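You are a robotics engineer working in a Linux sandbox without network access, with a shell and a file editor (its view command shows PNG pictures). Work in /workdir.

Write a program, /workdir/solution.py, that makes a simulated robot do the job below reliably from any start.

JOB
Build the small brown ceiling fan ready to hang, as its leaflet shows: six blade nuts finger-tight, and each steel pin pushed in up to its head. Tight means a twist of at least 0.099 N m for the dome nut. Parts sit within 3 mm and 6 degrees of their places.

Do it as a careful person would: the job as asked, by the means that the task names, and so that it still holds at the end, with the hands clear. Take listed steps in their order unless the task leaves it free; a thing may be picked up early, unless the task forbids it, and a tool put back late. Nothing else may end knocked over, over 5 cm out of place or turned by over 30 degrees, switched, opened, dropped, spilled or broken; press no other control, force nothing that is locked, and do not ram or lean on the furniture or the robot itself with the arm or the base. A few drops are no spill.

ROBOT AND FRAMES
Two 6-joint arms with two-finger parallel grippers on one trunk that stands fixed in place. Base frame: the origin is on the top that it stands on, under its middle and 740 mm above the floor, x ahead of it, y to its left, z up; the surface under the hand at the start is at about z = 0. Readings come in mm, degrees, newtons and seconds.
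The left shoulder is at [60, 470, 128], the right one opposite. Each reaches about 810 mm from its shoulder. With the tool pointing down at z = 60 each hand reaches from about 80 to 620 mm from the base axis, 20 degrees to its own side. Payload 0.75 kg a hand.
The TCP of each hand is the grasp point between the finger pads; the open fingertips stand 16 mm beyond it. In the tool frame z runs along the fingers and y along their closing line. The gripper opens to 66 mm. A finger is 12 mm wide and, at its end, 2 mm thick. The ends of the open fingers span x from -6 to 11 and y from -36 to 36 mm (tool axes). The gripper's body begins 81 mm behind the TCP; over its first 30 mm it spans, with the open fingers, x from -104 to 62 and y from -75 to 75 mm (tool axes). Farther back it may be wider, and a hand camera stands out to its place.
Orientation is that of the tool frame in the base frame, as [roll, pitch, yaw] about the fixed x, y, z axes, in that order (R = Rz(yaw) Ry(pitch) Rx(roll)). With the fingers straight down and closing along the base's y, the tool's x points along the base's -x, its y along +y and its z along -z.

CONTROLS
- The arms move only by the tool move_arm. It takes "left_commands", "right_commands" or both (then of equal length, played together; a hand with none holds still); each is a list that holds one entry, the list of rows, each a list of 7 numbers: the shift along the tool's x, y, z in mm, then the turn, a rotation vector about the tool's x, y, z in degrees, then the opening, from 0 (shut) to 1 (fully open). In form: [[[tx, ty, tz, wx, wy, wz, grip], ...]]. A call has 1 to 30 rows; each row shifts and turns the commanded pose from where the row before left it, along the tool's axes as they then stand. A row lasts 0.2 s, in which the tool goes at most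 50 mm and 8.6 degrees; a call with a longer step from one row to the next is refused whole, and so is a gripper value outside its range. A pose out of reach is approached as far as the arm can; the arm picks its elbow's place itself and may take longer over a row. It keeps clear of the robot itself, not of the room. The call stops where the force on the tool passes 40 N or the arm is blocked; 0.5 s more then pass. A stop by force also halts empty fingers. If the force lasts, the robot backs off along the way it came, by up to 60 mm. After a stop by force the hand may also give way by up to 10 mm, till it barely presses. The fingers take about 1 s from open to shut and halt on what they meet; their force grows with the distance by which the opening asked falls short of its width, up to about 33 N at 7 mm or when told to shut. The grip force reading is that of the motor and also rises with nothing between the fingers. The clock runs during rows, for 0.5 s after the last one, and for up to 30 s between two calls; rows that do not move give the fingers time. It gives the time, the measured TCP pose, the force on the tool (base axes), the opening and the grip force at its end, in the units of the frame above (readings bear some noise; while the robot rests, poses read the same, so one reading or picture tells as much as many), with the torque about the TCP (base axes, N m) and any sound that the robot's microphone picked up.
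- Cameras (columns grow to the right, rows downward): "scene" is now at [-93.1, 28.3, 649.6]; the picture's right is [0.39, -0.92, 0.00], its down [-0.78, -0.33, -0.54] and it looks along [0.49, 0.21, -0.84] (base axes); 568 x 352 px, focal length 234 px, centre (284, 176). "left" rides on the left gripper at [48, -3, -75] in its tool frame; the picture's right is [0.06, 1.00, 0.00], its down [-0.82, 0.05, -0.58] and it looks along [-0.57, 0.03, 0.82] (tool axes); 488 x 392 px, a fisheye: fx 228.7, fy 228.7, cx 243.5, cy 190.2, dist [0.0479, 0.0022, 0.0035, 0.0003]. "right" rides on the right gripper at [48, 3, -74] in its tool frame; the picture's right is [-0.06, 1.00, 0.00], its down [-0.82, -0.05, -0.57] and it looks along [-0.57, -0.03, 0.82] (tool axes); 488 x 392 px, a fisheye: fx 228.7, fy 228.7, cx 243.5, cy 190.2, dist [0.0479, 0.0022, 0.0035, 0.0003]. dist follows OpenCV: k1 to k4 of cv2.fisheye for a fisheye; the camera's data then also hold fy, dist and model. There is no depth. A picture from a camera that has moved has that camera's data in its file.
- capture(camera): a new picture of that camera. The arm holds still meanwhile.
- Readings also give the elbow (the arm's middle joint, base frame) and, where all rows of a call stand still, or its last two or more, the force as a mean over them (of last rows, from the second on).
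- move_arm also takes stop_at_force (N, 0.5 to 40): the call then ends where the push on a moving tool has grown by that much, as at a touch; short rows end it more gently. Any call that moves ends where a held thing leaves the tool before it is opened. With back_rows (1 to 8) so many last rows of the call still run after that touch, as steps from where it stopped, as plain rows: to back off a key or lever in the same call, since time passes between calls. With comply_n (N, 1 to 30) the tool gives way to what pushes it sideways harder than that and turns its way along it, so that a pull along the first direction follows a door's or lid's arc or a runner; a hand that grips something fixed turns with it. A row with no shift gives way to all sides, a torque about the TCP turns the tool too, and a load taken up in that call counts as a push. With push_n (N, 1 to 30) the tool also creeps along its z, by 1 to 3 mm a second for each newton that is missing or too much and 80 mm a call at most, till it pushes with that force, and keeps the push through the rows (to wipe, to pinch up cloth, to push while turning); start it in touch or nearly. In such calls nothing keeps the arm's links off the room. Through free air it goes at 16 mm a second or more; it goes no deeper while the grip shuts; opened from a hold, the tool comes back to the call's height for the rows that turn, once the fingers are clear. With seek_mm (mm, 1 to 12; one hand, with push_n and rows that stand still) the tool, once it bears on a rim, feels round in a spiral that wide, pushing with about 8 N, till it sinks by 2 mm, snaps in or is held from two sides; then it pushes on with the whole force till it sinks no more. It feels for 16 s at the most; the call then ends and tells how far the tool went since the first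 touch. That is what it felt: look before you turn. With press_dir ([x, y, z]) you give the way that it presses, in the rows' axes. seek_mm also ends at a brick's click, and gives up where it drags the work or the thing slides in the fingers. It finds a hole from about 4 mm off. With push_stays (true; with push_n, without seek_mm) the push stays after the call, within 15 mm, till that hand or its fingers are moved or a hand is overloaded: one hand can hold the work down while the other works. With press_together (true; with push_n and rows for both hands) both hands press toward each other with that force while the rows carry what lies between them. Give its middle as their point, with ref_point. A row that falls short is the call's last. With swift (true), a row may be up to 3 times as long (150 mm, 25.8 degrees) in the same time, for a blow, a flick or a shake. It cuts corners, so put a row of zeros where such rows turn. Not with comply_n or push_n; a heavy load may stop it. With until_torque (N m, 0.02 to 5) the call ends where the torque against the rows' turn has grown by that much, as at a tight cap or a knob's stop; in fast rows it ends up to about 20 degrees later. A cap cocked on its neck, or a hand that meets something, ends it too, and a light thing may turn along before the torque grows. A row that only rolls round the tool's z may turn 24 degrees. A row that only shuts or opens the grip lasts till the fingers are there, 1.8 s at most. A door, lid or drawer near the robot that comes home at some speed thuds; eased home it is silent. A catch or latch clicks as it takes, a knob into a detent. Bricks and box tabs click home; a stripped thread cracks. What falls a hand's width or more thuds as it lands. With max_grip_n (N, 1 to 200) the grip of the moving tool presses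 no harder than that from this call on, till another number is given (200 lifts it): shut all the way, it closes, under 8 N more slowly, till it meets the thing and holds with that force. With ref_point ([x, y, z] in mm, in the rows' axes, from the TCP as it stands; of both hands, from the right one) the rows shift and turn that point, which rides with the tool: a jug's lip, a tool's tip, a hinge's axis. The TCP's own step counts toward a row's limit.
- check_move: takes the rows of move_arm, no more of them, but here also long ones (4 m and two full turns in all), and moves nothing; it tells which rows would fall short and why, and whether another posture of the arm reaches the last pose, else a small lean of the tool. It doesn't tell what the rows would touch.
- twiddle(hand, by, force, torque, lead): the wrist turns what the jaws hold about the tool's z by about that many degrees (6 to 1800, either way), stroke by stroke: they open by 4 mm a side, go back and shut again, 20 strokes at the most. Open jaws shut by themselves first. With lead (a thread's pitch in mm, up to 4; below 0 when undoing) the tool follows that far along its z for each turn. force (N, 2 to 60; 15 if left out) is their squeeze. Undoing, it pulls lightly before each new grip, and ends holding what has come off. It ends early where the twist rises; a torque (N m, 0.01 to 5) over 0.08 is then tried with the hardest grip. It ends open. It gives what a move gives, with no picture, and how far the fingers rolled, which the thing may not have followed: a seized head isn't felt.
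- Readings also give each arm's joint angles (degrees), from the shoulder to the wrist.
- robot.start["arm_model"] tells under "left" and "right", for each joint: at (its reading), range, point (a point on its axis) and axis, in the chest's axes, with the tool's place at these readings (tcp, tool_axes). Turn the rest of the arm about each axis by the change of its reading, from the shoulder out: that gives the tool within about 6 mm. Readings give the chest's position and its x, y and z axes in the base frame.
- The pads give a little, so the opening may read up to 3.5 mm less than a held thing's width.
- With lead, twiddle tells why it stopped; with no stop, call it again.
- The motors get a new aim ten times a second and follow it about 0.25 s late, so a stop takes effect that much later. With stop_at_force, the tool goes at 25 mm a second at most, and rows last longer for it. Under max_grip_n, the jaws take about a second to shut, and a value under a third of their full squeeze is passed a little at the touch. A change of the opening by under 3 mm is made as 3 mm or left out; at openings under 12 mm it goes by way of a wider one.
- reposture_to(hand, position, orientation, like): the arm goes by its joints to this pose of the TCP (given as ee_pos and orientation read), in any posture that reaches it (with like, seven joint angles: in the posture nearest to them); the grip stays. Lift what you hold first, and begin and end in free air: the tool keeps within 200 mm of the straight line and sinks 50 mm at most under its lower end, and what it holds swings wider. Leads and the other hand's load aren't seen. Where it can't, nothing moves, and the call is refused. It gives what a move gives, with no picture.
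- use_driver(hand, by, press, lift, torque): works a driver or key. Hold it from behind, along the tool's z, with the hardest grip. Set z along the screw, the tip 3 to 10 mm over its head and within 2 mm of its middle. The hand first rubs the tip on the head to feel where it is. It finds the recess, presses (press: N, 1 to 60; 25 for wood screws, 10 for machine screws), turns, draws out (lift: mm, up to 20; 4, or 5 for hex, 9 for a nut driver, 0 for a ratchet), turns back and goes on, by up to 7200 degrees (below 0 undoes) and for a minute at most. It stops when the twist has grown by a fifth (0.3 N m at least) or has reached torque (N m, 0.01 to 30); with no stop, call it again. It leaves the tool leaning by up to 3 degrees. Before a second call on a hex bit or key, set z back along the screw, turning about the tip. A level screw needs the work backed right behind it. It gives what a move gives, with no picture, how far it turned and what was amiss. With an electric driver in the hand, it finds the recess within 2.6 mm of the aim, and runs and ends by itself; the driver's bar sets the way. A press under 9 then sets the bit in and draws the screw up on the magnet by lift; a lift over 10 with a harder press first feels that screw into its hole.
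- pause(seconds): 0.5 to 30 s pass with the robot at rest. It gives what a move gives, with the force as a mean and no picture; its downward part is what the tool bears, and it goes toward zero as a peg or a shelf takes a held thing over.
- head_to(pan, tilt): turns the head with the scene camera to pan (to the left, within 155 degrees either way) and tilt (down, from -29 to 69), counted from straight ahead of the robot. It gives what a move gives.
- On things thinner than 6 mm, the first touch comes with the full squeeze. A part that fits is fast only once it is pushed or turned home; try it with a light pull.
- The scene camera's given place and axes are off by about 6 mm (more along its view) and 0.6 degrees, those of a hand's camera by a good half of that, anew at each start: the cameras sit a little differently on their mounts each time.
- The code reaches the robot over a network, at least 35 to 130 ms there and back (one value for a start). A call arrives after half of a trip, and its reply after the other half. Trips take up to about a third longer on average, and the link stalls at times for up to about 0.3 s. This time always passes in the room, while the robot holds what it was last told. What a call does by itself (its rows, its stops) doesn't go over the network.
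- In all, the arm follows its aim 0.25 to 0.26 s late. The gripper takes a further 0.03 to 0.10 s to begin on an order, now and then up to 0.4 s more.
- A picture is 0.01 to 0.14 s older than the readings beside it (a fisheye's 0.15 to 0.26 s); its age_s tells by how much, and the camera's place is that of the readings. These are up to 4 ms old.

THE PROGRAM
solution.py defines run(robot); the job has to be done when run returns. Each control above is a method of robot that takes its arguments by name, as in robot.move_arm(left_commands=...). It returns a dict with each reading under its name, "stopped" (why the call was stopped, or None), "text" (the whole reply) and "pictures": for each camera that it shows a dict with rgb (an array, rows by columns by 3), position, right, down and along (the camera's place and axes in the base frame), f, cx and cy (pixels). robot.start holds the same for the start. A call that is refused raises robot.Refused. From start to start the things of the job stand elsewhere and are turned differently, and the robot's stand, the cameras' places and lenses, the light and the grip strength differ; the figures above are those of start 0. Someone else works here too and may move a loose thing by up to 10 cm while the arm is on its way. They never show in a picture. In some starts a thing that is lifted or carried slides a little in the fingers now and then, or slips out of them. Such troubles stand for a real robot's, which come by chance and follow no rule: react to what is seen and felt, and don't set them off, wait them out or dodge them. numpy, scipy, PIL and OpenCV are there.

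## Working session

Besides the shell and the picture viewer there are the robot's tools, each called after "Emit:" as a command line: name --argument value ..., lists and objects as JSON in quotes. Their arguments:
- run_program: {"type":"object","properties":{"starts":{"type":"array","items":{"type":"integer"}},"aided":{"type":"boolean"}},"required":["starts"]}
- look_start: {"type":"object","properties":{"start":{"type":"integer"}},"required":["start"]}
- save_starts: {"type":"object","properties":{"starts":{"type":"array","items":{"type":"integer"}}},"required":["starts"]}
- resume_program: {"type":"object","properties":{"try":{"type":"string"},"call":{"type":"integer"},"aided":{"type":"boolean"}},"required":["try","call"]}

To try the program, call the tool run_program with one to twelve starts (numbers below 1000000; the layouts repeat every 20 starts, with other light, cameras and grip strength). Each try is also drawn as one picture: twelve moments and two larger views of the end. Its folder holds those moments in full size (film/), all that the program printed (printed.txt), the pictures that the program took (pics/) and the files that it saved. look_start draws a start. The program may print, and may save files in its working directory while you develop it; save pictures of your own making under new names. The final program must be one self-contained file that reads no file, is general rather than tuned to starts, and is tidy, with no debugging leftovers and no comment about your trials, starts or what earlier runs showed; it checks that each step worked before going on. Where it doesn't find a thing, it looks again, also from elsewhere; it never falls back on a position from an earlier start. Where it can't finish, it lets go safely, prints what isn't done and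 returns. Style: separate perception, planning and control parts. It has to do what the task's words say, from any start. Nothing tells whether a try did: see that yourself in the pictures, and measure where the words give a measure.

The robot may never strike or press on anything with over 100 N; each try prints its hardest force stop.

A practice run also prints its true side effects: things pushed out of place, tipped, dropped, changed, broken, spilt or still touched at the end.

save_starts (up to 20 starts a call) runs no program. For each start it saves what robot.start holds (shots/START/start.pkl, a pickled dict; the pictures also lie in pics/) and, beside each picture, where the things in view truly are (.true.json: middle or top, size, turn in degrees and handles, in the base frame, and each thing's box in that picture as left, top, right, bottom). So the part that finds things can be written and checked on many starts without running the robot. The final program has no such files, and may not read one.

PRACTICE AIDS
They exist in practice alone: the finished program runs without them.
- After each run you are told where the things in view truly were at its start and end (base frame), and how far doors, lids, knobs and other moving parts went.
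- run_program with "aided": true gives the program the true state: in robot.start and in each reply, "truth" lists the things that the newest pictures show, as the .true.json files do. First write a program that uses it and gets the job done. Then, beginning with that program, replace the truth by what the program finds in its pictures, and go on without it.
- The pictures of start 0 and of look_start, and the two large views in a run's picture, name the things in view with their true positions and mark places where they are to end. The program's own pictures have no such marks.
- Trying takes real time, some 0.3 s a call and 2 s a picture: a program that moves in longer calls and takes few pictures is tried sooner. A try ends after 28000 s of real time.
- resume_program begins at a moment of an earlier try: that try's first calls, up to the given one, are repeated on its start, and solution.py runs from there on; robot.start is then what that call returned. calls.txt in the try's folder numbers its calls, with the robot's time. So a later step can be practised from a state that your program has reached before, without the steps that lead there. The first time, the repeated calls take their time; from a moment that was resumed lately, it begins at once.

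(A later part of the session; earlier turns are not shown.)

```bash
cd /workdir && cat src/h_control.py src/i_survey.py
```

```text
# ======================================================================================
# Control of one arm
# ======================================================================================

class Arm:
    """Moves an arm by its calibrated pose, and takes its pictures.

    Friction holds each joint until its aim is some way ahead of it. The arm keeps that lead in its commands,
    on the side toward which the joint is to go. A joint at rest breaks loose with a jerk, so it is given a short
    run before it has to stop exactly.
    """

    LEAD, RUN, SCATTER = np.array([0.14, 0.58, 0.35, 0.14, 0.18, 0.12]), 0.5, 0.11

    def __init__(self, robot, side):
        self.robot, self.side = robot, side
        self.chain = Chain(robot.start, side)
        picture = robot.start["pictures"][side]
        self.calibration = Calibration(self.chain, inv(read_pose(robot.start, side)) @ given_pose(picture))
        self.planner = Planner(self.calibration)
        self.tint = View(picture, given_pose(picture)).table_colour()
        self.grip, self.hold = 1.0, None
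        self.note(robot.start)
        self.aim, self.home = self.q.copy(), self.q.copy()

    def note(self, reply):
        self.reply = reply
        joints = self.chain.angles(reply[self.side + "_joint angles"])
        self.q = self.chain.solve(read_pose(reply, self.side), joints)
        if self.q is None:
            self.q = joints
        self.width = reply[self.side + "_gripper_width"]

    @property
    def tool(self):
        return self.calibration.tool(self.q)

    @property
    def at_home(self):
        return np.abs(self.q - self.home).max() < 5

    def sag(self, q):
        return -0.05 * np.abs(self.chain.loads(q)) * np.eye(6)[1]

    def view_of(self, picture, q, width):
        tool = self.calibration.tool(q)
        view = View(picture, tool @ self.calibration.mount(), self.tint)
        view.mask_fingers(tool, width)
        view.shot = picture, q, width
        return view

    def look(self):
        picture = self.robot.capture(camera=self.side)["pictures"][self.side]
        q = self.chain.solve(given_pose(picture) @ inv(self.calibration.given_mount), self.q)
        if q is not None:
            self.q = q
        return self.view_of(picture, self.q, self.width)

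    def send(self, aims, rest=2, **options):
        """Command the aims in turn, one row each; tells whether the arm was stopped on the way."""
        rows, ends, last = [], [], self.chain.tool(self.aim)
        for aim in list(aims) + [aims[-1] if len(aims) else self.aim] * rest:
            goal = self.chain.tool(aim)
            step = difference(last, goal)
            n = int(max(np.linalg.norm(step[:3]) / 48, np.linalg.norm(step[3:]) / 8.4)) + 1
            parts = [blend(last, goal, k / n) for k in range(n + 1)]
            rows += [[*map(float, difference(a, b)), float(self.grip)] for a, b in zip(parts, parts[1:])]
            ends += [aim] * n
            last = goal
        for k in range(0, len(rows), 30):
            self.note(self.robot.move_arm(**{self.side + "_commands": [rows[k:k + 30]]}, **options))
            self.aim = ends[k:k + 30][-1]
            if self.reply["stopped"] or any("out of reach" in key for key in self.reply):
                self.aim = self.q.copy()
                return True
        return False

    def follow(self, path, rest=1, touching=False, **options):
        """Go through postures. Unless the hand may be touching something, a stop is a trouble."""
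        path = np.vstack([self.q, path])
        spans = np.ptp(path, axis=0)
        due, sides, aims = path[0], np.zeros(6), []
        for q in path[1:]:
            moving = (np.abs(q - due) > 0.02) & (spans > 0.12)
            sides = np.where(moving, np.sign(q - due), sides)
            if not aims:
                aims.append(due + sides * self.LEAD + self.sag(due))
            due = np.where(moving, q, due)
            aims.append(due + sides * self.LEAD + self.sag(due))
        stopped = self.send(aims, rest, **options)
        if stopped and not touching:
            raise Trouble(f"the {self.side} arm was stopped: {self.reply['stopped'] or 'out of reach'}")
        if not touching:
            trust = np.where(np.abs(self.q - due) < 1.5, 0.6 * (spans > 0.4) + 0.4 * (spans.max() > 8), 0)
            self.aim = self.aim + trust * (sides != 0) * (self.q - due)
        return stopped

    def travel(self, route):
        for a, b in zip(route, route[1:]):
            tools = [self.chain.tool(q) for q in np.linspace(a, b, 9)]
            steps = np.array([difference(A, B) for A, B in zip(tools, tools[1:])])
            rows = 8 * max(np.linalg.norm(steps[:, :3], axis=1).max() / 40,
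                           np.linalg.norm(steps[:, 3:], axis=1).max() / 7.8)
            self.follow([a + (b - a) * s for s in eased(rows)], rest=1 if b is route[-1] else 0)

    def postures(self, goal, step):
        start, q, path = self.tool, self.q, []
        for s in eased(max(distance(start, goal) / step, np.linalg.norm(difference(start, goal)[3:]) / 4)):
            q = self.calibration.solve(blend(start, goal, s), q)
            if q is None:
                raise Trouble("a pose is out of reach")
            path.append(q)
        return path

    def line(self, goal, step=12.0, **options):
        return self.follow(self.postures(goal, step), **options)

    def settle(self, goal, point, away, within=0.5, tries=4):
        """Bring a point that rides with the tool to its place, always from the side away. Along that it may miss."""
        weights = np.diag([1, 1, 1, 0.8, 0.8, 0.5])
        weights[:3, :3] -= 0.7 * np.outer(unit(away), unit(away))

        def miss(q):
            T = self.calibration.tool(q)
            return weights @ np.r_[apply(goal, point) - apply(T, point), rotvec(goal[:3, :3] @ T[:3, :3].T)]

        for k in range(tries):
            error = miss(self.q)
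            if np.linalg.norm(error[:3]) < within * (1 + 0.15 * k) and np.linalg.norm(error[3:]) < 0.4 + within:
                break
            J = np.array([(error - miss(self.q + step)) / 0.01 for step in 0.01 * np.eye(6)]).T
            step = self.cheapest_step(J, error)
            outward = unit(away) @ J[:3]
            sides = np.where(np.abs(outward) > 0.3, -np.sign(outward), np.sign(step))
            start = np.where((step != 0) & (step * sides < self.RUN), step - sides * self.RUN, 0)
            self.follow([self.q + start, self.q + start, self.q + step][0 if start.any() else 2:])
        return np.linalg.norm(miss(self.q)[:3])

    def cheapest_step(self, J, error):
        """The joints' step against an error. A joint stays put if its friction would add more error than it saves."""
        best = (np.inf, None)
        for chosen in list(itertools.product((False, True), repeat=6))[1:]:
            k, step = np.array(chosen), np.zeros(6)
            step[k] = np.linalg.solve(J[:, k].T @ J[:, k] + 0.01 * np.eye(k.sum()), J[:, k].T @ error)
            cost = ((error - J @ step) ** 2).sum() + ((J[:, k] * self.SCATTER) ** 2).sum()
            best = min(best, (cost, step), key=lambda pair: pair[0])
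        return best[1]

    def relax(self):
        """Stop pressing: aim at where the arm is."""
        self.send([self.q + self.sag(self.q)], rest=0)

    def roll(self, angle, width=None, rate=24.0, rest=0, nudge=(0, 0, 0), **options):
        """Turn the last joint alone, after setting the fingers and shifting the aim. Tells whether it was stopped."""
        rows, tool = [], self.chain.tool(self.aim)
        if width is not None:
            self.grip = width / FULL_OPENING
            rows.append([0.0] * 6 + [self.grip])
        if np.any(nudge):
            rows.append([*map(float, tool[:3, :3].T @ nudge), 0.0, 0.0, 0.0, self.grip])
        n = int(np.ceil(abs(angle) / rate))
        rows += [[0.0] * 5 + [float(angle / n), self.grip]] * n + [[0.0] * 6 + [self.grip]] * rest
        self.note(self.robot.move_arm(**{self.side + "_commands": [rows]}, **options))
        self.aim = self.chain.solve(moved(tool, nudge), self.aim) + angle * np.eye(6)[5]
        if self.reply["stopped"]:
            self.aim = self.q.copy()
        return bool(self.reply["stopped"])

    def open_to(self, width, **options):
        self.grip = float(np.clip(width / FULL_OPENING, 0, 1))
        self.send([], rest=1, **options)
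        return self.width


def eased(rows):
    """Fractions of a way, one for each row, that start and end gently."""
    n = int(np.ceil(rows))
    speeds = np.ones(max(n, 1)) if n < 4 else np.r_[0.35, 0.7, np.ones(n - 2), 0.65, 0.3]
    return np.cumsum(speeds) / speeds.sum()


# ======================================================================================
# The job: first getting to know the table and the arms
# ======================================================================================

# Yaw, lean and distance of the views of a landmark; and places of the table, from the motor, with those of their views
ROUND_THE_MOTOR = ((-40, 0, 300), (80, 0, 260), (20, 30, 290), (0, 45, 300), (-60, 30, 230), (-100, 45, 290),
                   (-140, 15, 260), (-180, 0, 240))
FROM_THE_RIGHT = ((40, 0, 300), (-40, 15, 250), (40, 30, 260), (100, 30, 280), (140, 0, 220))
OVER_THE_TABLE = ((100, 40, 220, -160, 15), (90, -70, 230, -120, 15), (0, -260, 310, -80, 30), (-130, -130, 280, -80, 15),
                  (130, -80, 240, -40, 15), (160, 50, 230, -20, 15), (150, 180, 230, -20, 15), (10, 150, 230, -20, 15),
                  (-110, 210, 260, -60, 0), (100, 270, 230, -100, 30), (40, 290, 260, 40, 30))
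UNSEEN = [(Lump(brick((130, 560), (-500, 540), (0, 75)), 200), np.eye(4))]


def ranked(yaw, lean, yaws=range(-180, 180, 20), leans=(0, 15, 30, 45)):
    """Tool attitudes in the order of their nearness to the wanted one."""
    return sorted(itertools.product(yaws, leans), key=lambda a: abs(wrap(a[0] - yaw)) + 2.5 * abs(a[1] - lean))


class Workshop:
    """The two arms and what they know of the table."""

    def __init__(self, robot):
        self.robot = robot
        self.left, self.right = Arm(robot, "left"), Arm(robot, "right")
        self.room = Room([arm.chain.shoulder for arm in (self.left, self.right)])
        self.motor, self.glances, self.lost = None, 0, []

    def move(self, arm, q, extra=()):
        """Take an arm to a posture along a free route."""
        obstacles = self.room.obstacles([arm.hold and arm.hold.thing], extra)
        width = arm.width if arm.hold else max(arm.width, arm.grip * FULL_OPENING)
        arm.travel(arm.planner.route(arm.q, q, obstacles, width, arm.hold and arm.hold.skin))

    def go_home(self, arm):
        if not arm.at_home:
            self.move(arm, arm.home)

    def look_at(self, arm, target, reach, attitudes, extra=()):
        """A picture of a place from the first attitude that can be had, or None."""
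        obstacles = self.room.obstacles(extra=extra)
        for further in (0, 50, -50, 110):
            for q in arm.planner.vantages(target, reach + further, attitudes, obstacles, arm.width):
                self.move(arm, q, extra=extra)
                return arm.look()
        return None

    def find_fingers(self, arm):
        pictures = [self.robot.start["pictures"][arm.side]]
        for _ in range(3):
            found = fit_fingers(pictures[-1:], arm.calibration.given_mount, arm.tint)
            if found.support > 0.8:
                arm.calibration.see_fingers(found)
                arm.calibration.update()
                return
            arm.open_to(FULL_OPENING)
            arm.line(arm.tool @ turn(z=25))
            pictures.append(arm.look().shot[0])

    def sight_landmark(self, arm, view, kind):
        """Improve an arm's calibration by a picture of its landmark."""
        calibration, q = arm.calibration, view.shot[1]
        found = fit(kind.mesh, [(calibration.landmark(), 2 * calibration.doubt(q))], [view], keep=3)
        if found.support > 0.55 and found.count > 120:
            calibration.sightings.append(calibration.sighting(q, view.T, found))
            calibration.update()

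    def overview(self):
        """Find the motor and the boards behind the parts with the head's camera."""
        picture = self.robot.start["pictures"]["scene"]
        for pan in (10, 35, -15, None):
            view = View(picture, given_pose(picture))
            found = detect(MOTOR, [view], [], 1)
            if found:
                self.motor = Thing(MOTOR, level(found[0].T))
                self.motor.fitted = self.motor.firm = True
                self.room.things.append(self.motor)
                return view
            if pan is not None:
                self.robot.head_to(pan=pan, tilt=55)
                picture = self.robot.capture(camera="scene")["pictures"]["scene"]
        raise Trouble("the motor is not to be seen")

    def survey(self):
        arm, room, scene = self.left, self.room, self.overview()
        unknown = UNSEEN + [(lump, shift(-20)) for lump, _ in find_backdrop(scene)]
        unknown += [(Lump(drum((45, -20), (45, 215)), 100), found.T) for found in detect(ROD, [scene], [self.motor], 2)]
        views = self.calibrate(arm, self.motor, ROUND_THE_MOTOR, unknown)
        self.motor.T = drilled(arm.calibration.landmark(), SPINDLE_BORES, views, (0, 120, 240))
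        for x, y, reach, yaw, lean in OVER_THE_TABLE:
            views.append(self.look_at(arm, self.motor.T[:3, 3] + (x, y, 0), reach, ranked(yaw, lean), unknown))
        views = [view for view in views if view]
        room.boards = find_backdrop(scene)
        for kind, count in KIT.items():
            self.admit(kind, detect(kind, views, room.things, count, fixtures=room.fixtures + room.boards))
        whole = sum((t.kind.mesh.at(t.T) for t in room.things if t.kind.paint == BROWN), Mesh())
        error = fit(whole, [(np.eye(4), spread([6, 6, 12, 1, 1, 1], scene.T, np.eye(4)))], [scene])
        scene.T = inv(error.T) @ scene.T
        room.boards = find_backdrop(scene)
        for kind, count in KIT.items():
            while len(room.loose(kind)) < count and self.search(kind):
                pass
        return views

    def calibrate(self, arm, landmark, sides, unknown):
        """Find an arm's errors by looking at a thing from several sides. Gives the views."""
        self.find_fingers(arm)
        arm.calibration.anchor, views = landmark.T, []
        target = apply(landmark.T, landmark.kind.core.mean(0))
        for yaw, lean, reach in sides:
            view = self.look_at(arm, target, reach, ranked(yaw, lean), unknown)
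            if view:
                self.sight_landmark(arm, view, landmark.kind)
                views.append(view)
        if len(arm.calibration.sightings) < 0.6 * len(sides):
            raise Trouble(f"the {arm.side} hand's camera does not make out the {landmark.kind.name}")
        return [arm.view_of(*view.shot) for view in views]

    def call_right_arm(self):
        """Calibrate the right arm on the blade that lies nearest to it, or else on the motor."""
        arm, calibration = self.right, self.right.calibration
        self.go_home(self.left)
        if not calibration.sightings:
            landmark = min(self.room.loose(BLADE) + [self.motor], key=lambda t: t.T[1, 3])
            try:
                self.calibrate(arm, landmark, FROM_THE_RIGHT, UNSEEN)
            except Trouble:
                calibration.sightings.clear()
                raise
            calibration.base = landmark.T @ inv(calibration.landmark())

    def search(self, kind, near=None):
        """Look for a part that is missing: first round the place where it was, then all over the table."""
        middle, room, views = self.motor.T[:3, 3], self.room, []
        spots = [middle + (x, y, 0) for x, y, *_ in OVER_THE_TABLE]
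        if near is not None:
            spots = [near * (1, 1, 0)] * 2 + sorted(spots, key=lambda spot: np.linalg.norm(spot - near))
        for spot in spots:
            self.glances += 1
            view = self.look_at(self.left, spot, 270, ranked(137.5 * self.glances, 15), UNSEEN)
            views += [view] if view else []
            if view and len(views) > 1:
                found = detect(kind, views[-4:], room.things, 1, around(spot, 140), room.fixtures + room.boards)
                if found:
                    return self.admit(kind, found)
        return []

    def admit(self, kind, results):
        things = [Thing(kind, found.T) for found in results]
        self.room.things += things
        self.room.holders += [lump for found in results for lump in found.holder]
        return things
```

```bash
cd /workdir && cat src/j_handling.py src/k_job.py
```

```text
# ======================================================================================
# Control: taking, carrying and leaving parts under the eye of the hand's camera
# ======================================================================================

PADS = shift(4, 0, 8)


class Missing(Trouble):
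    """A part is not where it was thought to be."""

    def __init__(self, thing):
        super().__init__(f"the {thing.kind.name} is not where it was")
        self.thing = thing


class Hold:
    """A part in the fingers: its pose in the tool's axes with the doubt about it, and the opening that it makes."""

    def __init__(self, thing, grasp, seen, width):
        self.thing, self.grasp, self.width = thing, grasp, width
        slid = difference(PADS, seen @ grasp.T @ PADS) * (1, 0, 1, 0, 1, 0)
        self.T = nudged(PADS, slid) @ inv(PADS) @ inv(grasp.T)
        self.C = spread([0.8, 0.5, 0.8, 0.8, 2.5, 3 if thing.kind is ROD else 1], PADS, self.T)

    @property
    def skin(self):
        return apply(self.T, self.thing.kind.skin)


def fit_near_or_far(mesh, T, near, far, view, blockers=None):
    """A fit within the near covariance, unless one within the far covariance is clearly better."""
    found = fit(mesh, [(T, near)], [view], blockers)
    if found.support < 0.8:
        other = fit(mesh, [(T, far)], [view], blockers, keep=3)
        if other.score > found.score + 0.07 and other.count > 0.75 * found.count:
            return other
    return found


def convincing(found):
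    return found.support > 0.55 and found.count > 20


class Handling(Workshop):
    """Moves parts about."""

    def go_to(self, arm, tool):
        q = arm.planner.posture(tool)
        if q is None:
            raise Trouble("a pose is out of reach")
        self.move(arm, q)

    def see_loose(self, thing, view, doubt=2.5):
        """Fit a resting part near where it is thought to be."""
        round_ = not thing.kind.period and abs(thing.T[2, 2]) > 0.99
        guesses = [on_table(thing.T, doubt, 0.1 if round_ else 4)]
        found = fit(thing.kind.mesh, guesses, [view], blockers_of(self.room.others(thing)))
        if not convincing(found) or found.support + 0.5 * found.contrast < 0.75:
            raise Missing(thing)
        thing.T = found.T

    def see_held(self, arm, view):
        hold, tool = arm.hold, arm.tool
        self.feel_held(arm)
        near = hold.C + spread([0.3, 0.05, 0.3, 0.1, 1, 0.1], PADS, hold.T)
        far = hold.C + spread([3, 0.3, 4, 0.5, 7, 1], PADS, hold.T)
        blockers = blockers_of(self.room.others(hold.thing))
        found = fit_near_or_far(hold.thing.kind.mesh, tool @ hold.T, near, far, view, blockers)
        if found.support > 0.45:
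            hold.T, hold.C = inv(tool) @ found.T, found.C
        hold.thing.T = tool @ hold.T

    @staticmethod
    def feel_held(arm):
        hold = arm.hold
        hold.thing.T = arm.tool @ hold.T
        if arm.width < hold.width - min(3.0, 0.5 * hold.width):
            raise Missing(hold.thing)

    def see_fan(self, view):
        """Follow the fan over the table. Gives the motor's pose as it seems here, with the arm's own errors."""
        firm, motor = [t for t in self.room.things if t.firm], self.motor.T
        error = spread([0.5] * 3 + [0.15] * 3, view.T, motor)
        near, far = (error + spread([s, s, 0, 0, 0, s]) for s in (1.2, 5))
        mesh = sum((t.kind.mesh.at(inv(motor) @ t.T) for t in firm), Mesh())
        found = fit_near_or_far(mesh, motor, near, far, view, blockers_of(self.room.others(*firm)))
        if not convincing(found) or found.count < 60:
            return motor
        change = level(found.T) @ inv(motor)
        for thing in self.room.things:
            if thing.fitted:
                thing.T = change @ thing.T
        return found.T

    def see_host(self, host, view):
        """The pose of a part of the fan as it seems here."""
        guess = self.see_fan(view) @ inv(self.motor.T) @ host.T
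        if host.firm:
            return guess
        C = host.play + spread([0.7] * 3 + [0.15] * 3, view.T, guess)
        found = fit(host.kind.mesh, [(guess, C)], [view], blockers_of(self.room.others(host)))
        return found.T if convincing(found) else guess

    def take(self, arm, thing, stance):
        """Grasp a part. A resting one is sighted from close by first, and lifted afterwards."""
        grasp, turning, before = stance.grasp, inv(thing.T) @ stance.T, thing.T
        arm.grip = grasp.opening / FULL_OPENING
        self.go_to(arm, stance.tool @ shift(z=-APPROACH))
        if not thing.fitted:
            self.see_loose(thing, arm.look())
            if np.linalg.norm(apply(thing.T, grasp.point) - apply(before, grasp.point)) > 7:
                raise Trouble(f"the {thing.kind.name} has moved")
        tool = thing.T @ turning @ grasp.T
        arm.line(tool @ shift(z=-APPROACH / 2), 9, rest=0)
        arm.line(tool @ shift(z=-4), 7)
        arm.settle(tool @ shift(z=-4), (0, 0, 12), -tool[:3, 2], 0.6)
        arm.line(arm.tool @ shift(z=difference(arm.tool, tool)[2]), 3, touching=True)
        width = arm.open_to(0, max_grip_n=SQUEEZE.get(thing.kind, 200))
        if not max(grasp.width - 3.5, 0.3 * grasp.width) < width < grasp.width + 1:
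            arm.open_to(grasp.opening)
            raise Missing(thing)
        thing.T = thing.T @ turning
        arm.hold = Hold(thing, grasp, inv(arm.tool) @ thing.T, width)
        if not thing.fitted:
            arm.line(moved(arm.tool, stance.way), 8)
            self.see_held(arm, arm.look())

    def put(self, arm, stance):
        """Lay the held part on the table."""
        thing = arm.hold.thing
        self.go_to(arm, moved(stance.T, stance.way) @ inv(arm.hold.T))
        self.see_held(arm, arm.look())
        arm.line(moved(stance.T, 0.3 * stance.way) @ inv(arm.hold.T), 8, rest=0)
        arm.line(moved(stance.T, 5 * EZ) @ inv(arm.hold.T), 4)
        self.advance(arm, stance.T, EZ, -1)
        self.let_go(arm)
        thing.T = moved(stance.T, (thing.T - stance.T)[:3, 3] * (1, 1, 0))
        self.see_loose(thing, arm.look())

    def align(self, arm, host, seat, peek):
        """Hold the part at an offset from its seat, as pictures show the two. Gives the host's pose."""
        def tool(T):
            return T @ pose(peek) @ seat @ inv(arm.hold.T)

        self.go_to(arm, tool(host.T))
        for _ in range(3):
            view = arm.look()
            self.see_held(arm, view)
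            seen = self.see_host(host, view)
            step = difference(arm.tool, tool(seen))
            if np.linalg.norm(step[:3]) < 6 and np.linalg.norm(step[3:]) < 4:
                break
            arm.line(tool(seen))
        return seen

    @staticmethod
    def poise(arm, goal, way, point, within=0.5):
        """Stop the held part short of its place by that way, with a point of it exactly in line."""
        tool = moved(goal, way) @ inv(arm.hold.T)
        arm.line(moved(tool, 6 * unit(way)), 9, rest=0)
        arm.line(tool, 4)
        arm.settle(tool, apply(arm.hold.T, point), way, within)

    def advance(self, arm, goal, way, short, **options):
        """Go straight on against a way till the held part is that short of its place. Gives the distance left."""
        def left():
            return ((arm.tool @ arm.hold.T)[:3, 3] - goal[:3, 3]) @ way

        arm.line(moved(arm.tool, way * (short - left())), 3 if left() - short < 40 else 7, touching=True, **options)
        self.feel_held(arm)
        return left()

    def driven_off(self, arm, host, seen, way):
        """How far a held pin has pushed its host along, instead of going into it."""
        pushed = spread([0.3, 5, 0.7, 1, 0.2, 2], seen, seen) + spread([0.3] * 3 + [0.1] * 3, arm.tool, seen)
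        found = fit(host.kind.mesh, [(seen, pushed)], [arm.look()], blockers_of(self.room.others(host)))
        return (seen - found.T)[:3, 3] @ way if convincing(found) else 0.0

    def insert(self, arm, joint, host, seat):
        """Slide the held part onto its seat. Where it does not go in, back off and aim anew."""
        way = host.T[:3, :3] @ joint.way
        across = unit(np.cross(way, arm.tool[:3, 1]))
        for a, b in ((0, 0), (0, 0), (1.3, 0), (-1.3, 0), (0, 1.3), (0, -1.3)):
            seen = self.align(arm, host, seat, joint.peek)
            goal = moved(seen @ seat, a * across + b * np.cross(way, across))
            self.poise(arm, goal, (joint.depth + 4) * way, joint.tip)
            for short in (joint.depth - 8, -2.5):
                left = self.advance(arm, goal, way, short)
                if joint.kind is PIN:
                    left += self.driven_off(arm, host, seen, way)
                else:
                    self.see_held(arm, arm.look())
                    left = (apply(arm.hold.thing.T, joint.tip) - apply(goal, joint.tip)) @ way
                if left > short + (4.5 if short > 0 else 7):
                    break
            else:
                return
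            arm.relax()
            self.advance(arm, goal, way, joint.peek @ joint.way)
        raise Trouble(f"the {joint.kind.name} does not go in")

    @staticmethod
    def let_go(arm):
        hold = arm.hold
        hold.thing.T = arm.tool @ hold.T
        arm.relax()
        arm.hold = None
        arm.open_to(hold.grasp.opening)
        arm.line(arm.tool @ shift(z=-APPROACH), 8)

    def withdraw(self, arm):
        """After a trouble, take the hand out from among the parts by the freest straight way."""
        if arm.hold:
            arm.open_to(0)
            try:
                self.feel_held(arm)
            except Missing:
                self.forget(arm.hold.thing)
                arm.hold = None
        obstacles, tool = self.room.obstacles([arm.hold and arm.hold.thing]), arm.tool
        load = arm.hold and arm.hold.skin

        def room(way):
            postures = [arm.planner.posture(moved(tool, s * way)) for s in (0.25, 0.5, 1)]
            return sum(-99 if q is None else arm.planner.gap(q, obstacles, arm.width, load) for q in postures)

        arm.relax()
        ways = [APPROACH * unit(way) for way in (EZ, -tool[:3, 2], EZ - tool[:3, 2])] + [0 * EZ]
        arm.line(moved(tool, max(ways[::-1], key=room)), 6, touching=True)

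    def forget(self, thing):
        if thing in self.room.things:
            self.room.things.remove(thing)
            self.lost.append(thing)


# ======================================================================================
# The job: the leaflet's steps, each checked before the next
# ======================================================================================

class Fetching(Handling):
    """Gets parts into the left hand, and moves those aside that would be in the way or out of its reach."""

    def persist(self, step, *arguments, tries=6):
        """Do a step, and after a trouble clear up and do it again."""
        for attempt in range(tries):
            try:
                while self.lost:
                    thing = self.lost.pop()
                    self.go_home(self.right)
                    self.search(thing.kind, thing.middle)
                return step(*arguments)
            except (Trouble, self.robot.Refused) as trouble:
                print(f"trouble: {trouble}")
                if attempt == tries - 1:
                    raise Trouble(str(trouble))
                if isinstance(trouble, Missing):
                    self.forget(trouble.thing)
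                for arm in (self.left, self.right):
                    if not arm.at_home:
                        self.withdraw(arm)

    def shadow(self, joints):
        """The lumps that blades will fill, level or drooping, with some room round them."""
        poses = [self.motor.T @ joint.seat @ shift(4, y) @ turn(y=droop)
                 for joint in joints for y in (-5, 5) for droop in (0, 10)]
        return [(lump, T) for T in poses for lump in BLADE.lumps]

    def plan(self, arm, thing, ends, at=None):
        start = Place(thing.T if at is None else at, thing.kind.period)
        return plan_transfer(arm.planner, thing.kind, start, ends, self.room.obstacles([thing]), arm.q)

    def takers(self, thing, obstacles):
        return [arm for arm in (self.left, self.right) if can_take(arm.planner, thing, obstacles, arm.q)]

    def park(self, thing, ends, depth=0):
        """Move a part to a free spot from which the left arm can take it to its ends."""
        room, arms = self.room, self.takers(thing, self.room.obstacles([thing]))
        future = self.shadow(self.open_joints)
        lumps = room.fixtures + room.boards + room.holders + lumps_of(room.things) + future
        later = room.obstacles([thing], future if thing.kind is not BLADE else ())
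        spots = itertools.islice(free_spots(thing.kind, lumps, thing.T[:3, 3]), 40 if arms else 0)
        for spot in spots:
            start = Place(spot.T, thing.kind.period)
            if not any(best_stance(self.left.planner, thing.kind, [start], grasp, later, self.left.q)
                       for grasp in GRASPS[thing.kind] if grasp.mounts and grasp.cost < 0.4):
                continue
            for arm in arms:
                if self.plan(arm, thing, [spot]):
                    return self.relocate(arm, thing, spot)
        for other in sorted(room.loose(), key=lambda t: distance(t.T, thing.T))[1:6]:
            if depth < 2 and not arms and self.takers(thing, room.obstacles([thing, other])):
                return self.park(other, ends, depth + 1)
        raise Trouble(f"no way to move the {thing.kind.name} aside")

    def relocate(self, arm, thing, spot):
        if arm is self.right:
            self.call_right_arm()
        plan = self.plan(arm, thing, [spot])
        if not plan:
            raise Trouble(f"no way to move the {thing.kind.name} aside")
        self.take(arm, thing, plan[0])
        self.put(arm, plan[1])
        self.go_home(self.right)

    def put_down(self, arm):
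        """Lay whatever a hand holds on a free spot."""
        room, thing = self.room, arm.hold.thing
        lumps = room.fixtures + room.boards + room.holders + lumps_of(room.others(thing))
        spots = free_spots(thing.kind, lumps + self.shadow(self.open_joints), thing.T[:3, 3])
        for spot in itertools.islice(spots, 60):
            stance = best_stance(arm.planner, thing.kind, [spot], arm.hold.grasp, room.obstacles([thing]), arm.q)
            if stance:
                return self.put(arm, stance)
        raise Trouble(f"no room to put the {thing.kind.name} down")

    def empty_hands(self):
        for arm in (self.right, self.left):
            if arm.hold:
                self.put_down(arm)
            self.go_home(self.right)

    def clear_for(self, joint):
        """Move aside what a blade would cover."""
        self.empty_hands()
        shadow, seat = self.shadow([joint]), self.motor.T @ joint.seat
        for _ in range(len(self.room.things)):
            near = [t for t in self.room.loose() if t.kind is not BLADE
                    and Obstacles(shadow).gap(t.middle[None], np.zeros(1), 200, table=False) < 160]
            covered = next((t for t in near if not can_take(self.left.planner, t, self.room.obstacles([t], shadow),
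                                                            self.left.q)), None)
            if not covered:
                return
            self.park(covered, None)

    def fetch(self, joint, host):
        """Take a part for a joint. Gives its seat in the host's frame, turned as the hand can best reach it."""
        arm, kind, ends = self.left, joint.kind, [joint.place(host)]
        self.empty_hands()
        for _ in range(5):
            things = self.room.loose(kind) or self.search(kind)
            if not things:
                raise Trouble(f"no {kind.name} is to be found")
            covered = Obstacles(self.shadow(self.open_joints) or self.room.fixtures)
            things.sort(key=lambda t: covered.gap(t.middle[None], np.zeros(1), 999, table=False) if kind is NUT
                        else np.linalg.norm(t.middle - arm.chain.shoulder))
            for thing in things:
                if kind is ROD:
                    self.find_holes(thing)
                plan = self.plan(arm, thing, ends)
                if plan:
                    self.take(arm, thing, plan[0])
                    return inv(host.T) @ plan[1].T
            self.park(things[0], ends)
        raise Trouble(f"no way to fetch the {kind.name}")

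    def find_holes(self, rod):
        """Look at the standing rod from several sides to tell which way its cross holes run."""
        views = [self.look_at(self.left, apply(rod.T, (0, 0, 60)), 150, ranked(yaw, 45)) for yaw in (-125, -65)]
        rod.T = drilled(rod.T, ROD_BORES, [view for view in views if view], range(0, 180, 2))


class Assembly(Fetching):
    """Builds the fan."""

    def __init__(self, robot):
        super().__init__(robot)
        self.open_joints, self.seated, self.done = [joint for joint, _ in BLADE_JOINTS], {}, []

    def host_of(self, joint):
        return next(t for t in self.room.things if t.fitted and t.kind is joint.host)

    def seat(self, joint, thing):
        """Count a part as one of the fan's."""
        host, A = self.host_of(joint), carried(inv(joint.seat))
        thing.T, thing.fitted, thing.play = host.T @ joint.seat, True, joint.play + A @ host.play @ A.T
        self.seated[joint] = thing

    def inspect(self, joint):
        """Where a part sits, from its seat and in the seat's axes. A part that is not there counts as missing."""
        arm, thing, host = self.left, self.seated[joint], self.host_of(joint)
        way = joint.seat[:3, :3].T @ joint.way
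        for k, side in enumerate((joint.side, (-40, 45), (-100, 30))):
            target = apply(host.T @ joint.seat, (0, 0, 12))
            view = self.look_at(arm, target, 130, ranked(*side)) if side else arm.look()
            if view:
                seat = self.see_host(host, view) @ joint.seat
                near, far = (joint.play + np.diag(np.r_[s * way, 0, 0, spin * (joint.period == 180)] ** 2)
                             for s, spin in ((1.5, 2), (8, 12)))
                found = fit_near_or_far(thing.kind.mesh, seat, near, far, view, blockers_of(self.room.others(thing)))
                if convincing(found):
                    return difference(seat, found.T)
        del self.seated[joint]
        raise Missing(thing)

    def reseat(self, joint, off):
        """Take hold of a part that sits proud or turned, and bring it home."""
        arm, thing, host = self.left, self.seated[joint], self.host_of(joint)
        thing.T = nudged(host.T @ joint.seat, off)
        place, obstacles = joint.place(host, 3), self.room.obstacles([thing])
        place.T = thing.T
        stances = [best_stance(arm.planner, thing.kind, [place], grasp, obstacles, arm.q)
                   for grasp in GRASPS[thing.kind] if grasp.mounts]
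        if not any(stances):
            raise Trouble(f"the {thing.kind.name} cannot be reached to set it right")
        stance = min(filter(None, stances), key=lambda s: s.cost + s.grasp.cost)
        goal = host.T @ joint.seat @ inv(thing.T) @ stance.T
        self.take(arm, thing, stance)
        try:
            arm.line(pose(thing.T[:3, 3], goal[:3, :3]) @ inv(arm.hold.T), 3, touching=True)
            self.advance(arm, goal, unit(place.way), -2.5)
        finally:
            self.let_go(arm)
            self.seat(joint, thing)

    def mount(self, joint):
        arm, host = self.left, self.host_of(joint)
        if joint not in self.seated:
            seat = self.fetch(joint, host)
            thing = arm.hold.thing
            self.insert(arm, joint, host, seat)
            self.seat(joint, thing)
            self.let_go(arm)
            self.seat(joint, thing)
        for _ in range(4):
            off = self.inspect(joint)
            proud = joint.seat[:3, :3] @ off[:3] @ joint.way
            if proud < {PIN: 1.0, BLADE: 4.5}.get(joint.kind, 2.0) and (joint.period != 180 or abs(off[5]) < 3.5):
                return
            self.reseat(joint, off)
        raise Trouble(f"the {joint.kind.name} does not sit in its place")

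    def look_at_fan(self, seat):
        view = self.look_at(self.left, (self.motor.T @ seat)[:3, 3], 200, ranked(-50, 15))
        if view:
            self.see_fan(view)

    def build(self):
        for number, (joint, nuts) in enumerate(BLADE_JOINTS, 1):
            self.persist(self.clear_for, joint)
            self.persist(self.mount, joint)
            self.open_joints.remove(joint)
            blade = self.seated[joint]
            blade.T = blade.T @ shift(x=14) @ turn(y=9) @ shift(x=-14)
            self.done.append(joint)
            for nut in nuts:
                self.persist(self.screw_on, nut)
                self.seat(joint, blade)
                self.done.append(nut)
        for joint in HANGER_JOINTS:
            self.persist(self.mount, joint)
            self.done.append(joint)
```

```bash
cd /workdir && cat dev/harness.py dev/x_survey.py dev/dbg.py dev/why.py dev/x_nut.py; cat tools/dbg.sh; ls tools runs
```

```text
# ---------------- development harness (not part of the final program) ----------------
import pickle as _pk, time as _tm, os as _os, traceback as _tb
np.set_printoptions(precision=2, suppress=True, linewidth=200)
_G = globals()
import builtins as _bi
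_LOG = [None]
def print(*a, **k):
    k.pop('flush', None)
    _bi.print(*a, **k, file=_LOG[0], flush=True)
class _P(_pk.Pickler):
    def persistent_id(s, o):
        if isinstance(o, Kind): return ('g', [k for k, v in _G.items() if v is o][0])
        if isinstance(o, type) and _G.get(o.__name__) is o and o.__module__ == Kind.__module__: return ('g', o.__name__)
        if isinstance(o, (Recorder, Replayer)): return ('robot', 0)
    def reducer_override(s, o):
        if not isinstance(o, type) and type(o).__module__ == Kind.__module__ and _G.get(type(o).__name__) is type(o):
            d = dict(o.__dict__)
            if isinstance(o, View): d['maps'] = {}
            return object.__new__, (type(o),), d
        return NotImplemented
def _load(f, robot):
    class U(_pk.Unpickler):
        def persistent_load(s, p):
            if p[0] == 'lump': return [v for k, v in RESTS.items() if k.name == p[1]][0][p[2]][2][0]
            return robot if p[0] == 'robot' else _G[p[1]]
    return U(open(f, 'rb')).load()
def _strip(r):
    r = dict(r)
    if r.get('pictures'): r['pictures'] = {c: {k: v for k, v in p.items() if k != 'rgb'} for c, p in r['pictures'].items()}
    return r
class Recorder:
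    live = True
    def __init__(s, robot, n=0):
        s.r, s.start, s.Refused, s.n, s.log, s.wall = robot, robot.start, robot.Refused, n, {}, {}
        s.log['start'] = robot.start; s.truth = robot.start.get('truth'); s.t = 0
    def __getattr__(s, name):
        def call(**k):
            t = _tm.time()
            try: r = getattr(s.r, name)(**k)
            except s.Refused as e:
                print('REFUSED', name, e); raise
            s.n += 1; s.log[s.n] = (name, k, _strip(r)); s.wall[name] = s.wall.get(name, 0) + _tm.time() - t
            s.truth = r.get('truth', s.truth); s.t = r.get('t', s.t)
            extra = [l for l in r.get('text', '').split('\n') if not l.startswith(('t:', 'left_', 'right_', 'chest', 'head pan', 'truth', 'left joints allow', 'right joints allow'))]
            if extra and name != 'capture': print('   #%d %s:' % (s.n, name), ' | '.join(extra)[:600])
            return r
        return call
    def save(s): _pk.dump(s.log, open('log.pkl', 'wb'))
class Replayer:
    live = False
    class Refused(Exception): pass
    def __init__(s, folder, n=0):
        s.f, s.n, s.log = folder, n, _pk.load(open(folder + '/log.pkl', 'rb')); s.start = s.log['start']; s.truth = None; s.t = 0; s.wall = {}
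    def reply(s, n):
        r = dict(s.log[n][2])
        if r.get('pictures'):
            import glob
            caps = [k for k in s.log if k != 'start' and s.log[k][2].get('pictures')]
            files = [f for f in sorted(glob.glob(s.f + '/pics/*.png'), key=lambda f: int(f.split('/')[-1].split('_')[0])) if '/000_' not in f]
            f = files[len(files) - len(caps) + caps.index(n)]
            r['pictures'] = {c: {**p, 'rgb': cv2.imread(f)[..., ::-1].copy()} for c, p in r['pictures'].items()}
        return r
    def __getattr__(s, name):
        def call(**k):
            if s.n + 1 not in s.log or s.log[s.n + 1][0] != name: raise EOFError('replay diverges at %d: %s' % (s.n + 1, name))
            s.n += 1; r = s.reply(s.n); s.truth = r.get('truth', s.truth); s.t = r.get('t', s.t)
            return r
        return call
    def save(s): pass
def checkpoint(job, name):
    R = job.robot
    print('== %s  call %d  t %.0f  cpu %.0f  wall' % (name, R.n, R.t, _tm.process_time()), {k: round(v) for k, v in R.wall.items()}, flush=True)
    if R.live: _P(open('ck_%03d.pkl' % R.n, 'wb')).dump(job); R.save()
    _sheets(R)
_fit0, _SHOTS, _ROBOT, TRACE = fit, [], [None], [True]
def fit(mesh, guesses, views, blockers=None, keep=2):
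    import sys
    r = _fit0(mesh, guesses, views, blockers, keep)
    who = sys._getframe(1).f_code.co_name
    if who == 'fit_near_or_far': who = sys._getframe(2).f_code.co_name + ('+far' if keep == 3 else '')
    if TRACE[0] and len(views) == 1 and hasattr(views[0], 'shot') and who not in ('detect', 'sight_landmark'):
        v, n = views[0], _ROBOT[0].n if _ROBOT[0] else 0
        g = guesses[0][0]; tool = v.T @ inv(_MOUNT[0]); p = tool @ shift(0, 0, 12)
        d = difference(p, r.T @ inv(g) @ p)
        text = '%s s%.2f n%d c%.2f' % (who, r.support, r.count, r.contrast)
        print('   #%d %s  moved(tool axes) %s' % (n, text, d))
        if not _SHOTS or _SHOTS[-1][0] is not v.rgb: _SHOTS.append([v.rgb, n, [], []])
        o = Outline(v, mesh, r.T, np.zeros((0, 3, 3)) if blockers is None else blockers, 1500)
        _SHOTS[-1][2].append(v.project(apply(r.T, o.local))); _SHOTS[-1][3].append(text)
    return r
_MOUNT = [pose((48, -3, -75), Rotation.from_matrix(np.array([[0.06, 1, 0], [-0.82, 0.05, -0.58], [-0.57, 0.03, 0.82]]).T).as_matrix())]
def _sheets(R, out='.'):
    while _SHOTS:
        part = _SHOTS[:12]; del _SHOTS[:12]; M = np.zeros((520 * -(-len(part) // 4), 2000, 3), np.uint8)
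        for k, (rgb, n, pts, texts) in enumerate(part):
            s = 1.9; A = np.array([[-s, 0, 250 + s * 243], [0, -s, 260 + s * 125]])
            im = cv2.warpAffine(rgb[..., ::-1].copy(), A, (500, 520), flags=cv2.INTER_CUBIC)
            for j, (P, t) in enumerate(zip(pts, texts)):
                col = [(0, 255, 0), (255, 255, 0), (255, 0, 255), (0, 0, 255)][j % 4]
                for p in P @ A[:, :2].T + A[:, 2]: cv2.circle(im, tuple(p.round().astype(int)), 0, col, -1)
                cv2.putText(im, '#%d %s' % (n, t), (3, 14 + 15 * j), 0, .45, col)
            M[k // 4 * 520:k // 4 * 520 + 520, k % 4 * 500:k % 4 * 500 + 500] = im
        cv2.imwrite('%s/dbg_%03d.jpg' % (out, part[0][1]), M, [1, 92])
def truth(job, name=None, low=-99):
    T = job.robot.truth or []
    for t in T:
        if (name is None or name in t['name']) and (t['centre'][2] > low): print('     truth', t['name'], t['centre'], 'yaw', t['yaw'], 'tilt', t['tilt'])
def state(arm, text=''):
    r = arm.reply; s = arm.side
    print('   @%d %s tool %s width %.1f gripF %.1f F %s Tq %s lag %s' % (_ROBOT[0].n, text, arm.tool[:3, 3], arm.width, r[s + '_grip_force'], r[s + '_wrist_force'], r[s + '_torque'], arm.aim - arm.q))
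_settle0 = Arm.settle
def _settle(self, *a, **k):
    n = _ROBOT[0].n if _ROBOT[0] else 0; r = _settle0(self, *a, **k)
    if _ROBOT[0]: print('   settle %d calls -> %.2f' % (_ROBOT[0].n - n, r))
    return r
Arm.settle = _settle
_follow0, _FOL = Arm.follow, []
def _follow(self, path, rest=1, touching=False, **k):
    q0 = self.q.copy(); r = _follow0(self, path, rest, touching, **k)
    if not touching and rest and self.robot.live:
        h = self.hold; _FOL.append((self.side, q0, np.array(path), self.q.copy(), self._sent.copy(), h and h.thing.kind.name, h and h.T.copy()))
    return r
_send0 = Arm.send
def _send(self, *a, **k):
    r = _send0(self, *a, **k); self._sent = self.aim.copy(); return r
Arm.follow, Arm.send = _follow, _send
RESUME = None
def run(robot):
    R = _ROBOT[0] = Recorder(robot, RESUME[1] if RESUME else 0); _LOG[0] = open('log.txt', 'w')
    try:
        job = None
        if RESUME: job = _load('/workdir/runs/%s/ck_%03d.pkl' % RESUME, R); job.__class__ = Assembly
        experiment(R, job)
    except Exception: print(_tb.format_exc()); _bi.print(_tb.format_exc()[-300:])
    finally: _sheets(R); R.save(); _pk.dump(_FOL, open('follow.pkl', 'wb')); print('calls', R.n, 't', R.t, 'cpu', round(_tm.process_time()), {k: round(v) for k, v in R.wall.items()})
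_detect0 = detect
def detect(kind, *a, **k):
    r = _detect0(kind, *a, **k)
    print('detect', kind.name, [(list(apply(f.T, kind.middle).round().astype(int).tolist()), round(f.merit, 2)) for f in r]); return r
def experiment(R, job):
    job = Assembly(R); seen = {}
    job.views = job.survey()
    checkpoint(job, 'surveyed')
import sys,pickle,time,glob,json,os;sys.path[:0]=['/workdir/dev']
exec(compile(''.join(open(f).read() for f in sorted(glob.glob('/workdir/src/*.py'))),'/workdir/dev/sol.py','exec'))
open('/workdir/dev/sol.py','w').write(''.join(open(f).read() for f in sorted(glob.glob('/workdir/src/*.py'))))
np.set_printoptions(precision=2,suppress=True,linewidth=200)
NOB=np.zeros((0,3,3))
def draw(view,items=(),s=2,size=None,centre=None,mask=False,text=''):
    H,W=view.rgb.shape[:2];g=-1 if view.dist is not None else 1
    m=view.size/2 if centre is None else view.project(np.array(centre,float));w,h=(W,H) if size is None else (size,size)
    A=np.array([[g*s,0,s*w/2-g*s*m[0]],[0,g*s,s*h/2-g*s*m[1]]],float);src=view.rgb[...,::-1].copy()
    if mask: src[cv2.morphologyEx(view.free,cv2.MORPH_GRADIENT,np.ones((2,2)))>0]=(255,0,255)
    im=cv2.warpAffine(src,A,(int(w*s),int(h*s)),flags=cv2.INTER_CUBIC)
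    for it in items:
        o=Outline(view,it[0],it[1],it[3] if len(it)>3 else NOB,2000)
        for p in view.project(apply(it[1],o.local))@A[:,:2].T+A[:,2]: cv2.circle(im,tuple(p.round().astype(int)),0,it[2] if len(it)>2 else (0,255,0),-1)
    cv2.putText(im,str(text),(3,14),0,.45,(0,255,255));return im
def sheet(ims,cols,out='/workdir/view/a.png'):
    h=max(i.shape[0] for i in ims);w=max(i.shape[1] for i in ims);M=np.zeros((h*-(-len(ims)//cols),w*cols,3),np.uint8)
    for k,i in enumerate(ims): M[k//cols*h:k//cols*h+i.shape[0],k%cols*w:k%cols*w+i.shape[1]]=i
    cv2.imwrite(out,M)
def start(s): return pickle.load(open(f'/workdir/shots/{s}/start.pkl','rb'))
def readpose(r,side): return pose(r[side+'_ee_pos'],Rotation.from_euler('xyz',r[side+'_orientation'],degrees=True).as_matrix())
exec(open('/workdir/dev/harness.py').read())
def ck(run,n=None):
    f=glob.glob(f'/workdir/runs/{run}*')[0] if '_' not in run else f'/workdir/runs/{run}'
    p=sorted(glob.glob(f+'/ck_*.pkl'),key=lambda p:int(p.split('_')[-1][:-4]))[-1] if n is None else f+'/ck_%03d.pkl'%n
    return _load(p,Replayer(f,int(p.split('_')[-1][:-4])))
def culprit(planner,room,tool,width,without,load=None):
    q=planner.posture(tool)
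    if q is None: return 'unreach'
    out=[]
    items=[('fix',[p]) for p in room.fixtures]+[('board',[p]) for p in room.boards]+[('holder',[p]) for p in room.holders]+[(t.kind.name,lumps_of([t])) for t in room.others(*without)]
    for n,l in items:
        g=planner.gap(q,Obstacles(l),width,load,table=False)
        if g<0: out.append('%s %.1f'%(n,g))
    return ','.join(out) or 'ok'
def why(planner,room,t,place,grasps=None):
    for g in grasps or GRASPS[t.kind]:
        pts,m=hand_skin(g.opening); load=apply(inv(g.T),t.kind.skin); res=[]
        for a in np.arange(0,360,place.period or 45):
            T=place.T@turn(z=a); tool=T@g.T
            if tool[2,2]>0 or place.way is None and abs(angle_between(tool[:3,1],EZ)-90)>8: continue
            way=LIFT*EZ if place.way is None else place.way
            low=(apply(tool,pts)[:,2]-m).min()
            res.append('h%.0f: '%heading(tool[:3,2])+('table %.1f'%low if low<-1.5 else '|'.join([culprit(planner,room,tool,g.opening,[t]),culprit(planner,room,tool@shift(z=-APPROACH),g.opening,[t]),culprit(planner,room,moved(tool,0.1*way),g.width,[t],load if place.way is None else None),culprit(planner,room,moved(tool,way),g.width,[t],load)])))
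        print(t.kind.name,g.point,'lean %.0f'%angle_between(g.T[:3,2],-EZ),res)
RESUME = ('017_start0', 123)
def roll(arm, angle, rate=24.0, first=None, **options):
    rows = [] if first is None else [[0,0,0,0,0,0,first]]
    if first is not None: arm.grip = first
    n = int(np.ceil(abs(angle)/rate))
    rows += [[0,0,0,0,0,float(angle/n),arm.grip]]*n
    arm.note(arm.robot.move_arm(left_commands=[rows], **options))
    if arm.reply['stopped']: arm.aim = arm.q.copy()
    else: arm.aim = arm.aim + angle*np.eye(6)[5]
def show(job):
    arm=job.left; v=arm.look()
    for t in job.robot.truth:
        if ('nut' in t['name'] and t['centre'][2]>50) or 'motor' in t['name'] or ('blade' in t['name'] and t['centre'][2]>50): print('       ',t['name'],t['centre'],t['yaw'],t['tilt'])



def experiment(R, job):
    arm=job.left
    for k in range(22):
        a=8.0 if k==0 else 2.0
        arm.note(R.move_arm(left_commands=[[[0,0,0,0,0,a/2,0]]*2+[[0]*7]*4])); arm.aim=arm.aim+a*np.eye(6)[5]; state(arm,'step %.1f'%arm.q[5])
        if k%2: show(job)
#!/bin/bash
# dbg.sh run : repack all dbg tiles of a run to view/a.png (optional first call, count)
python - "$@" <<'P'
import sys,glob,cv2,numpy as np
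d=glob.glob('/workdir/runs/%s*'%sys.argv[1])[0]; skip=int(sys.argv[2]) if len(sys.argv)>2 else 0; n=int(sys.argv[3]) if len(sys.argv)>3 else 12
T=[]
for f in sorted(glob.glob(d+'/dbg_*.jpg'),key=lambda f:int(f.split('_')[-1][:-4])):
    M=cv2.imread(f)
    T+=[t for r in range(0,M.shape[0],520) for c in range(0,2000,500) for t in [M[r:r+520,c:c+500]] if t.mean()>2]
print(len(T),'tiles'); T=T[skip:][:n]; M=np.zeros((520*-(-len(T)//4),500*min(4,len(T)),3),np.uint8)
for k,t in enumerate(T): M[k//4*520:k//4*520+520,k%4*500:k%4*500+500]=t
cv2.imwrite('/workdir/view/a.png',M)
P
runs:
002_start1
003_start0
004_start0
005_start0
006_start0
006_start1
007_start0
007_start2
007_start3
008_start2
009_start2
010_start0
011_start0
012_start0
013_start0
014_start0
015_start0
016_start0
017_start0
018_start0
019_start1
019_start2
019_start3
019_start4
019_start5
019_start6
019_start7
019_start8
020_start2
021_start3
021_start7
021_start8
022_start3
023_start0
023_start1
023_start10
023_start11
023_start12
023_start2
023_start4
023_start5
023_start6
023_start9

tools:
build.sh
crop.py
dbg.sh
mont.py
rect.py
zoom.py
```

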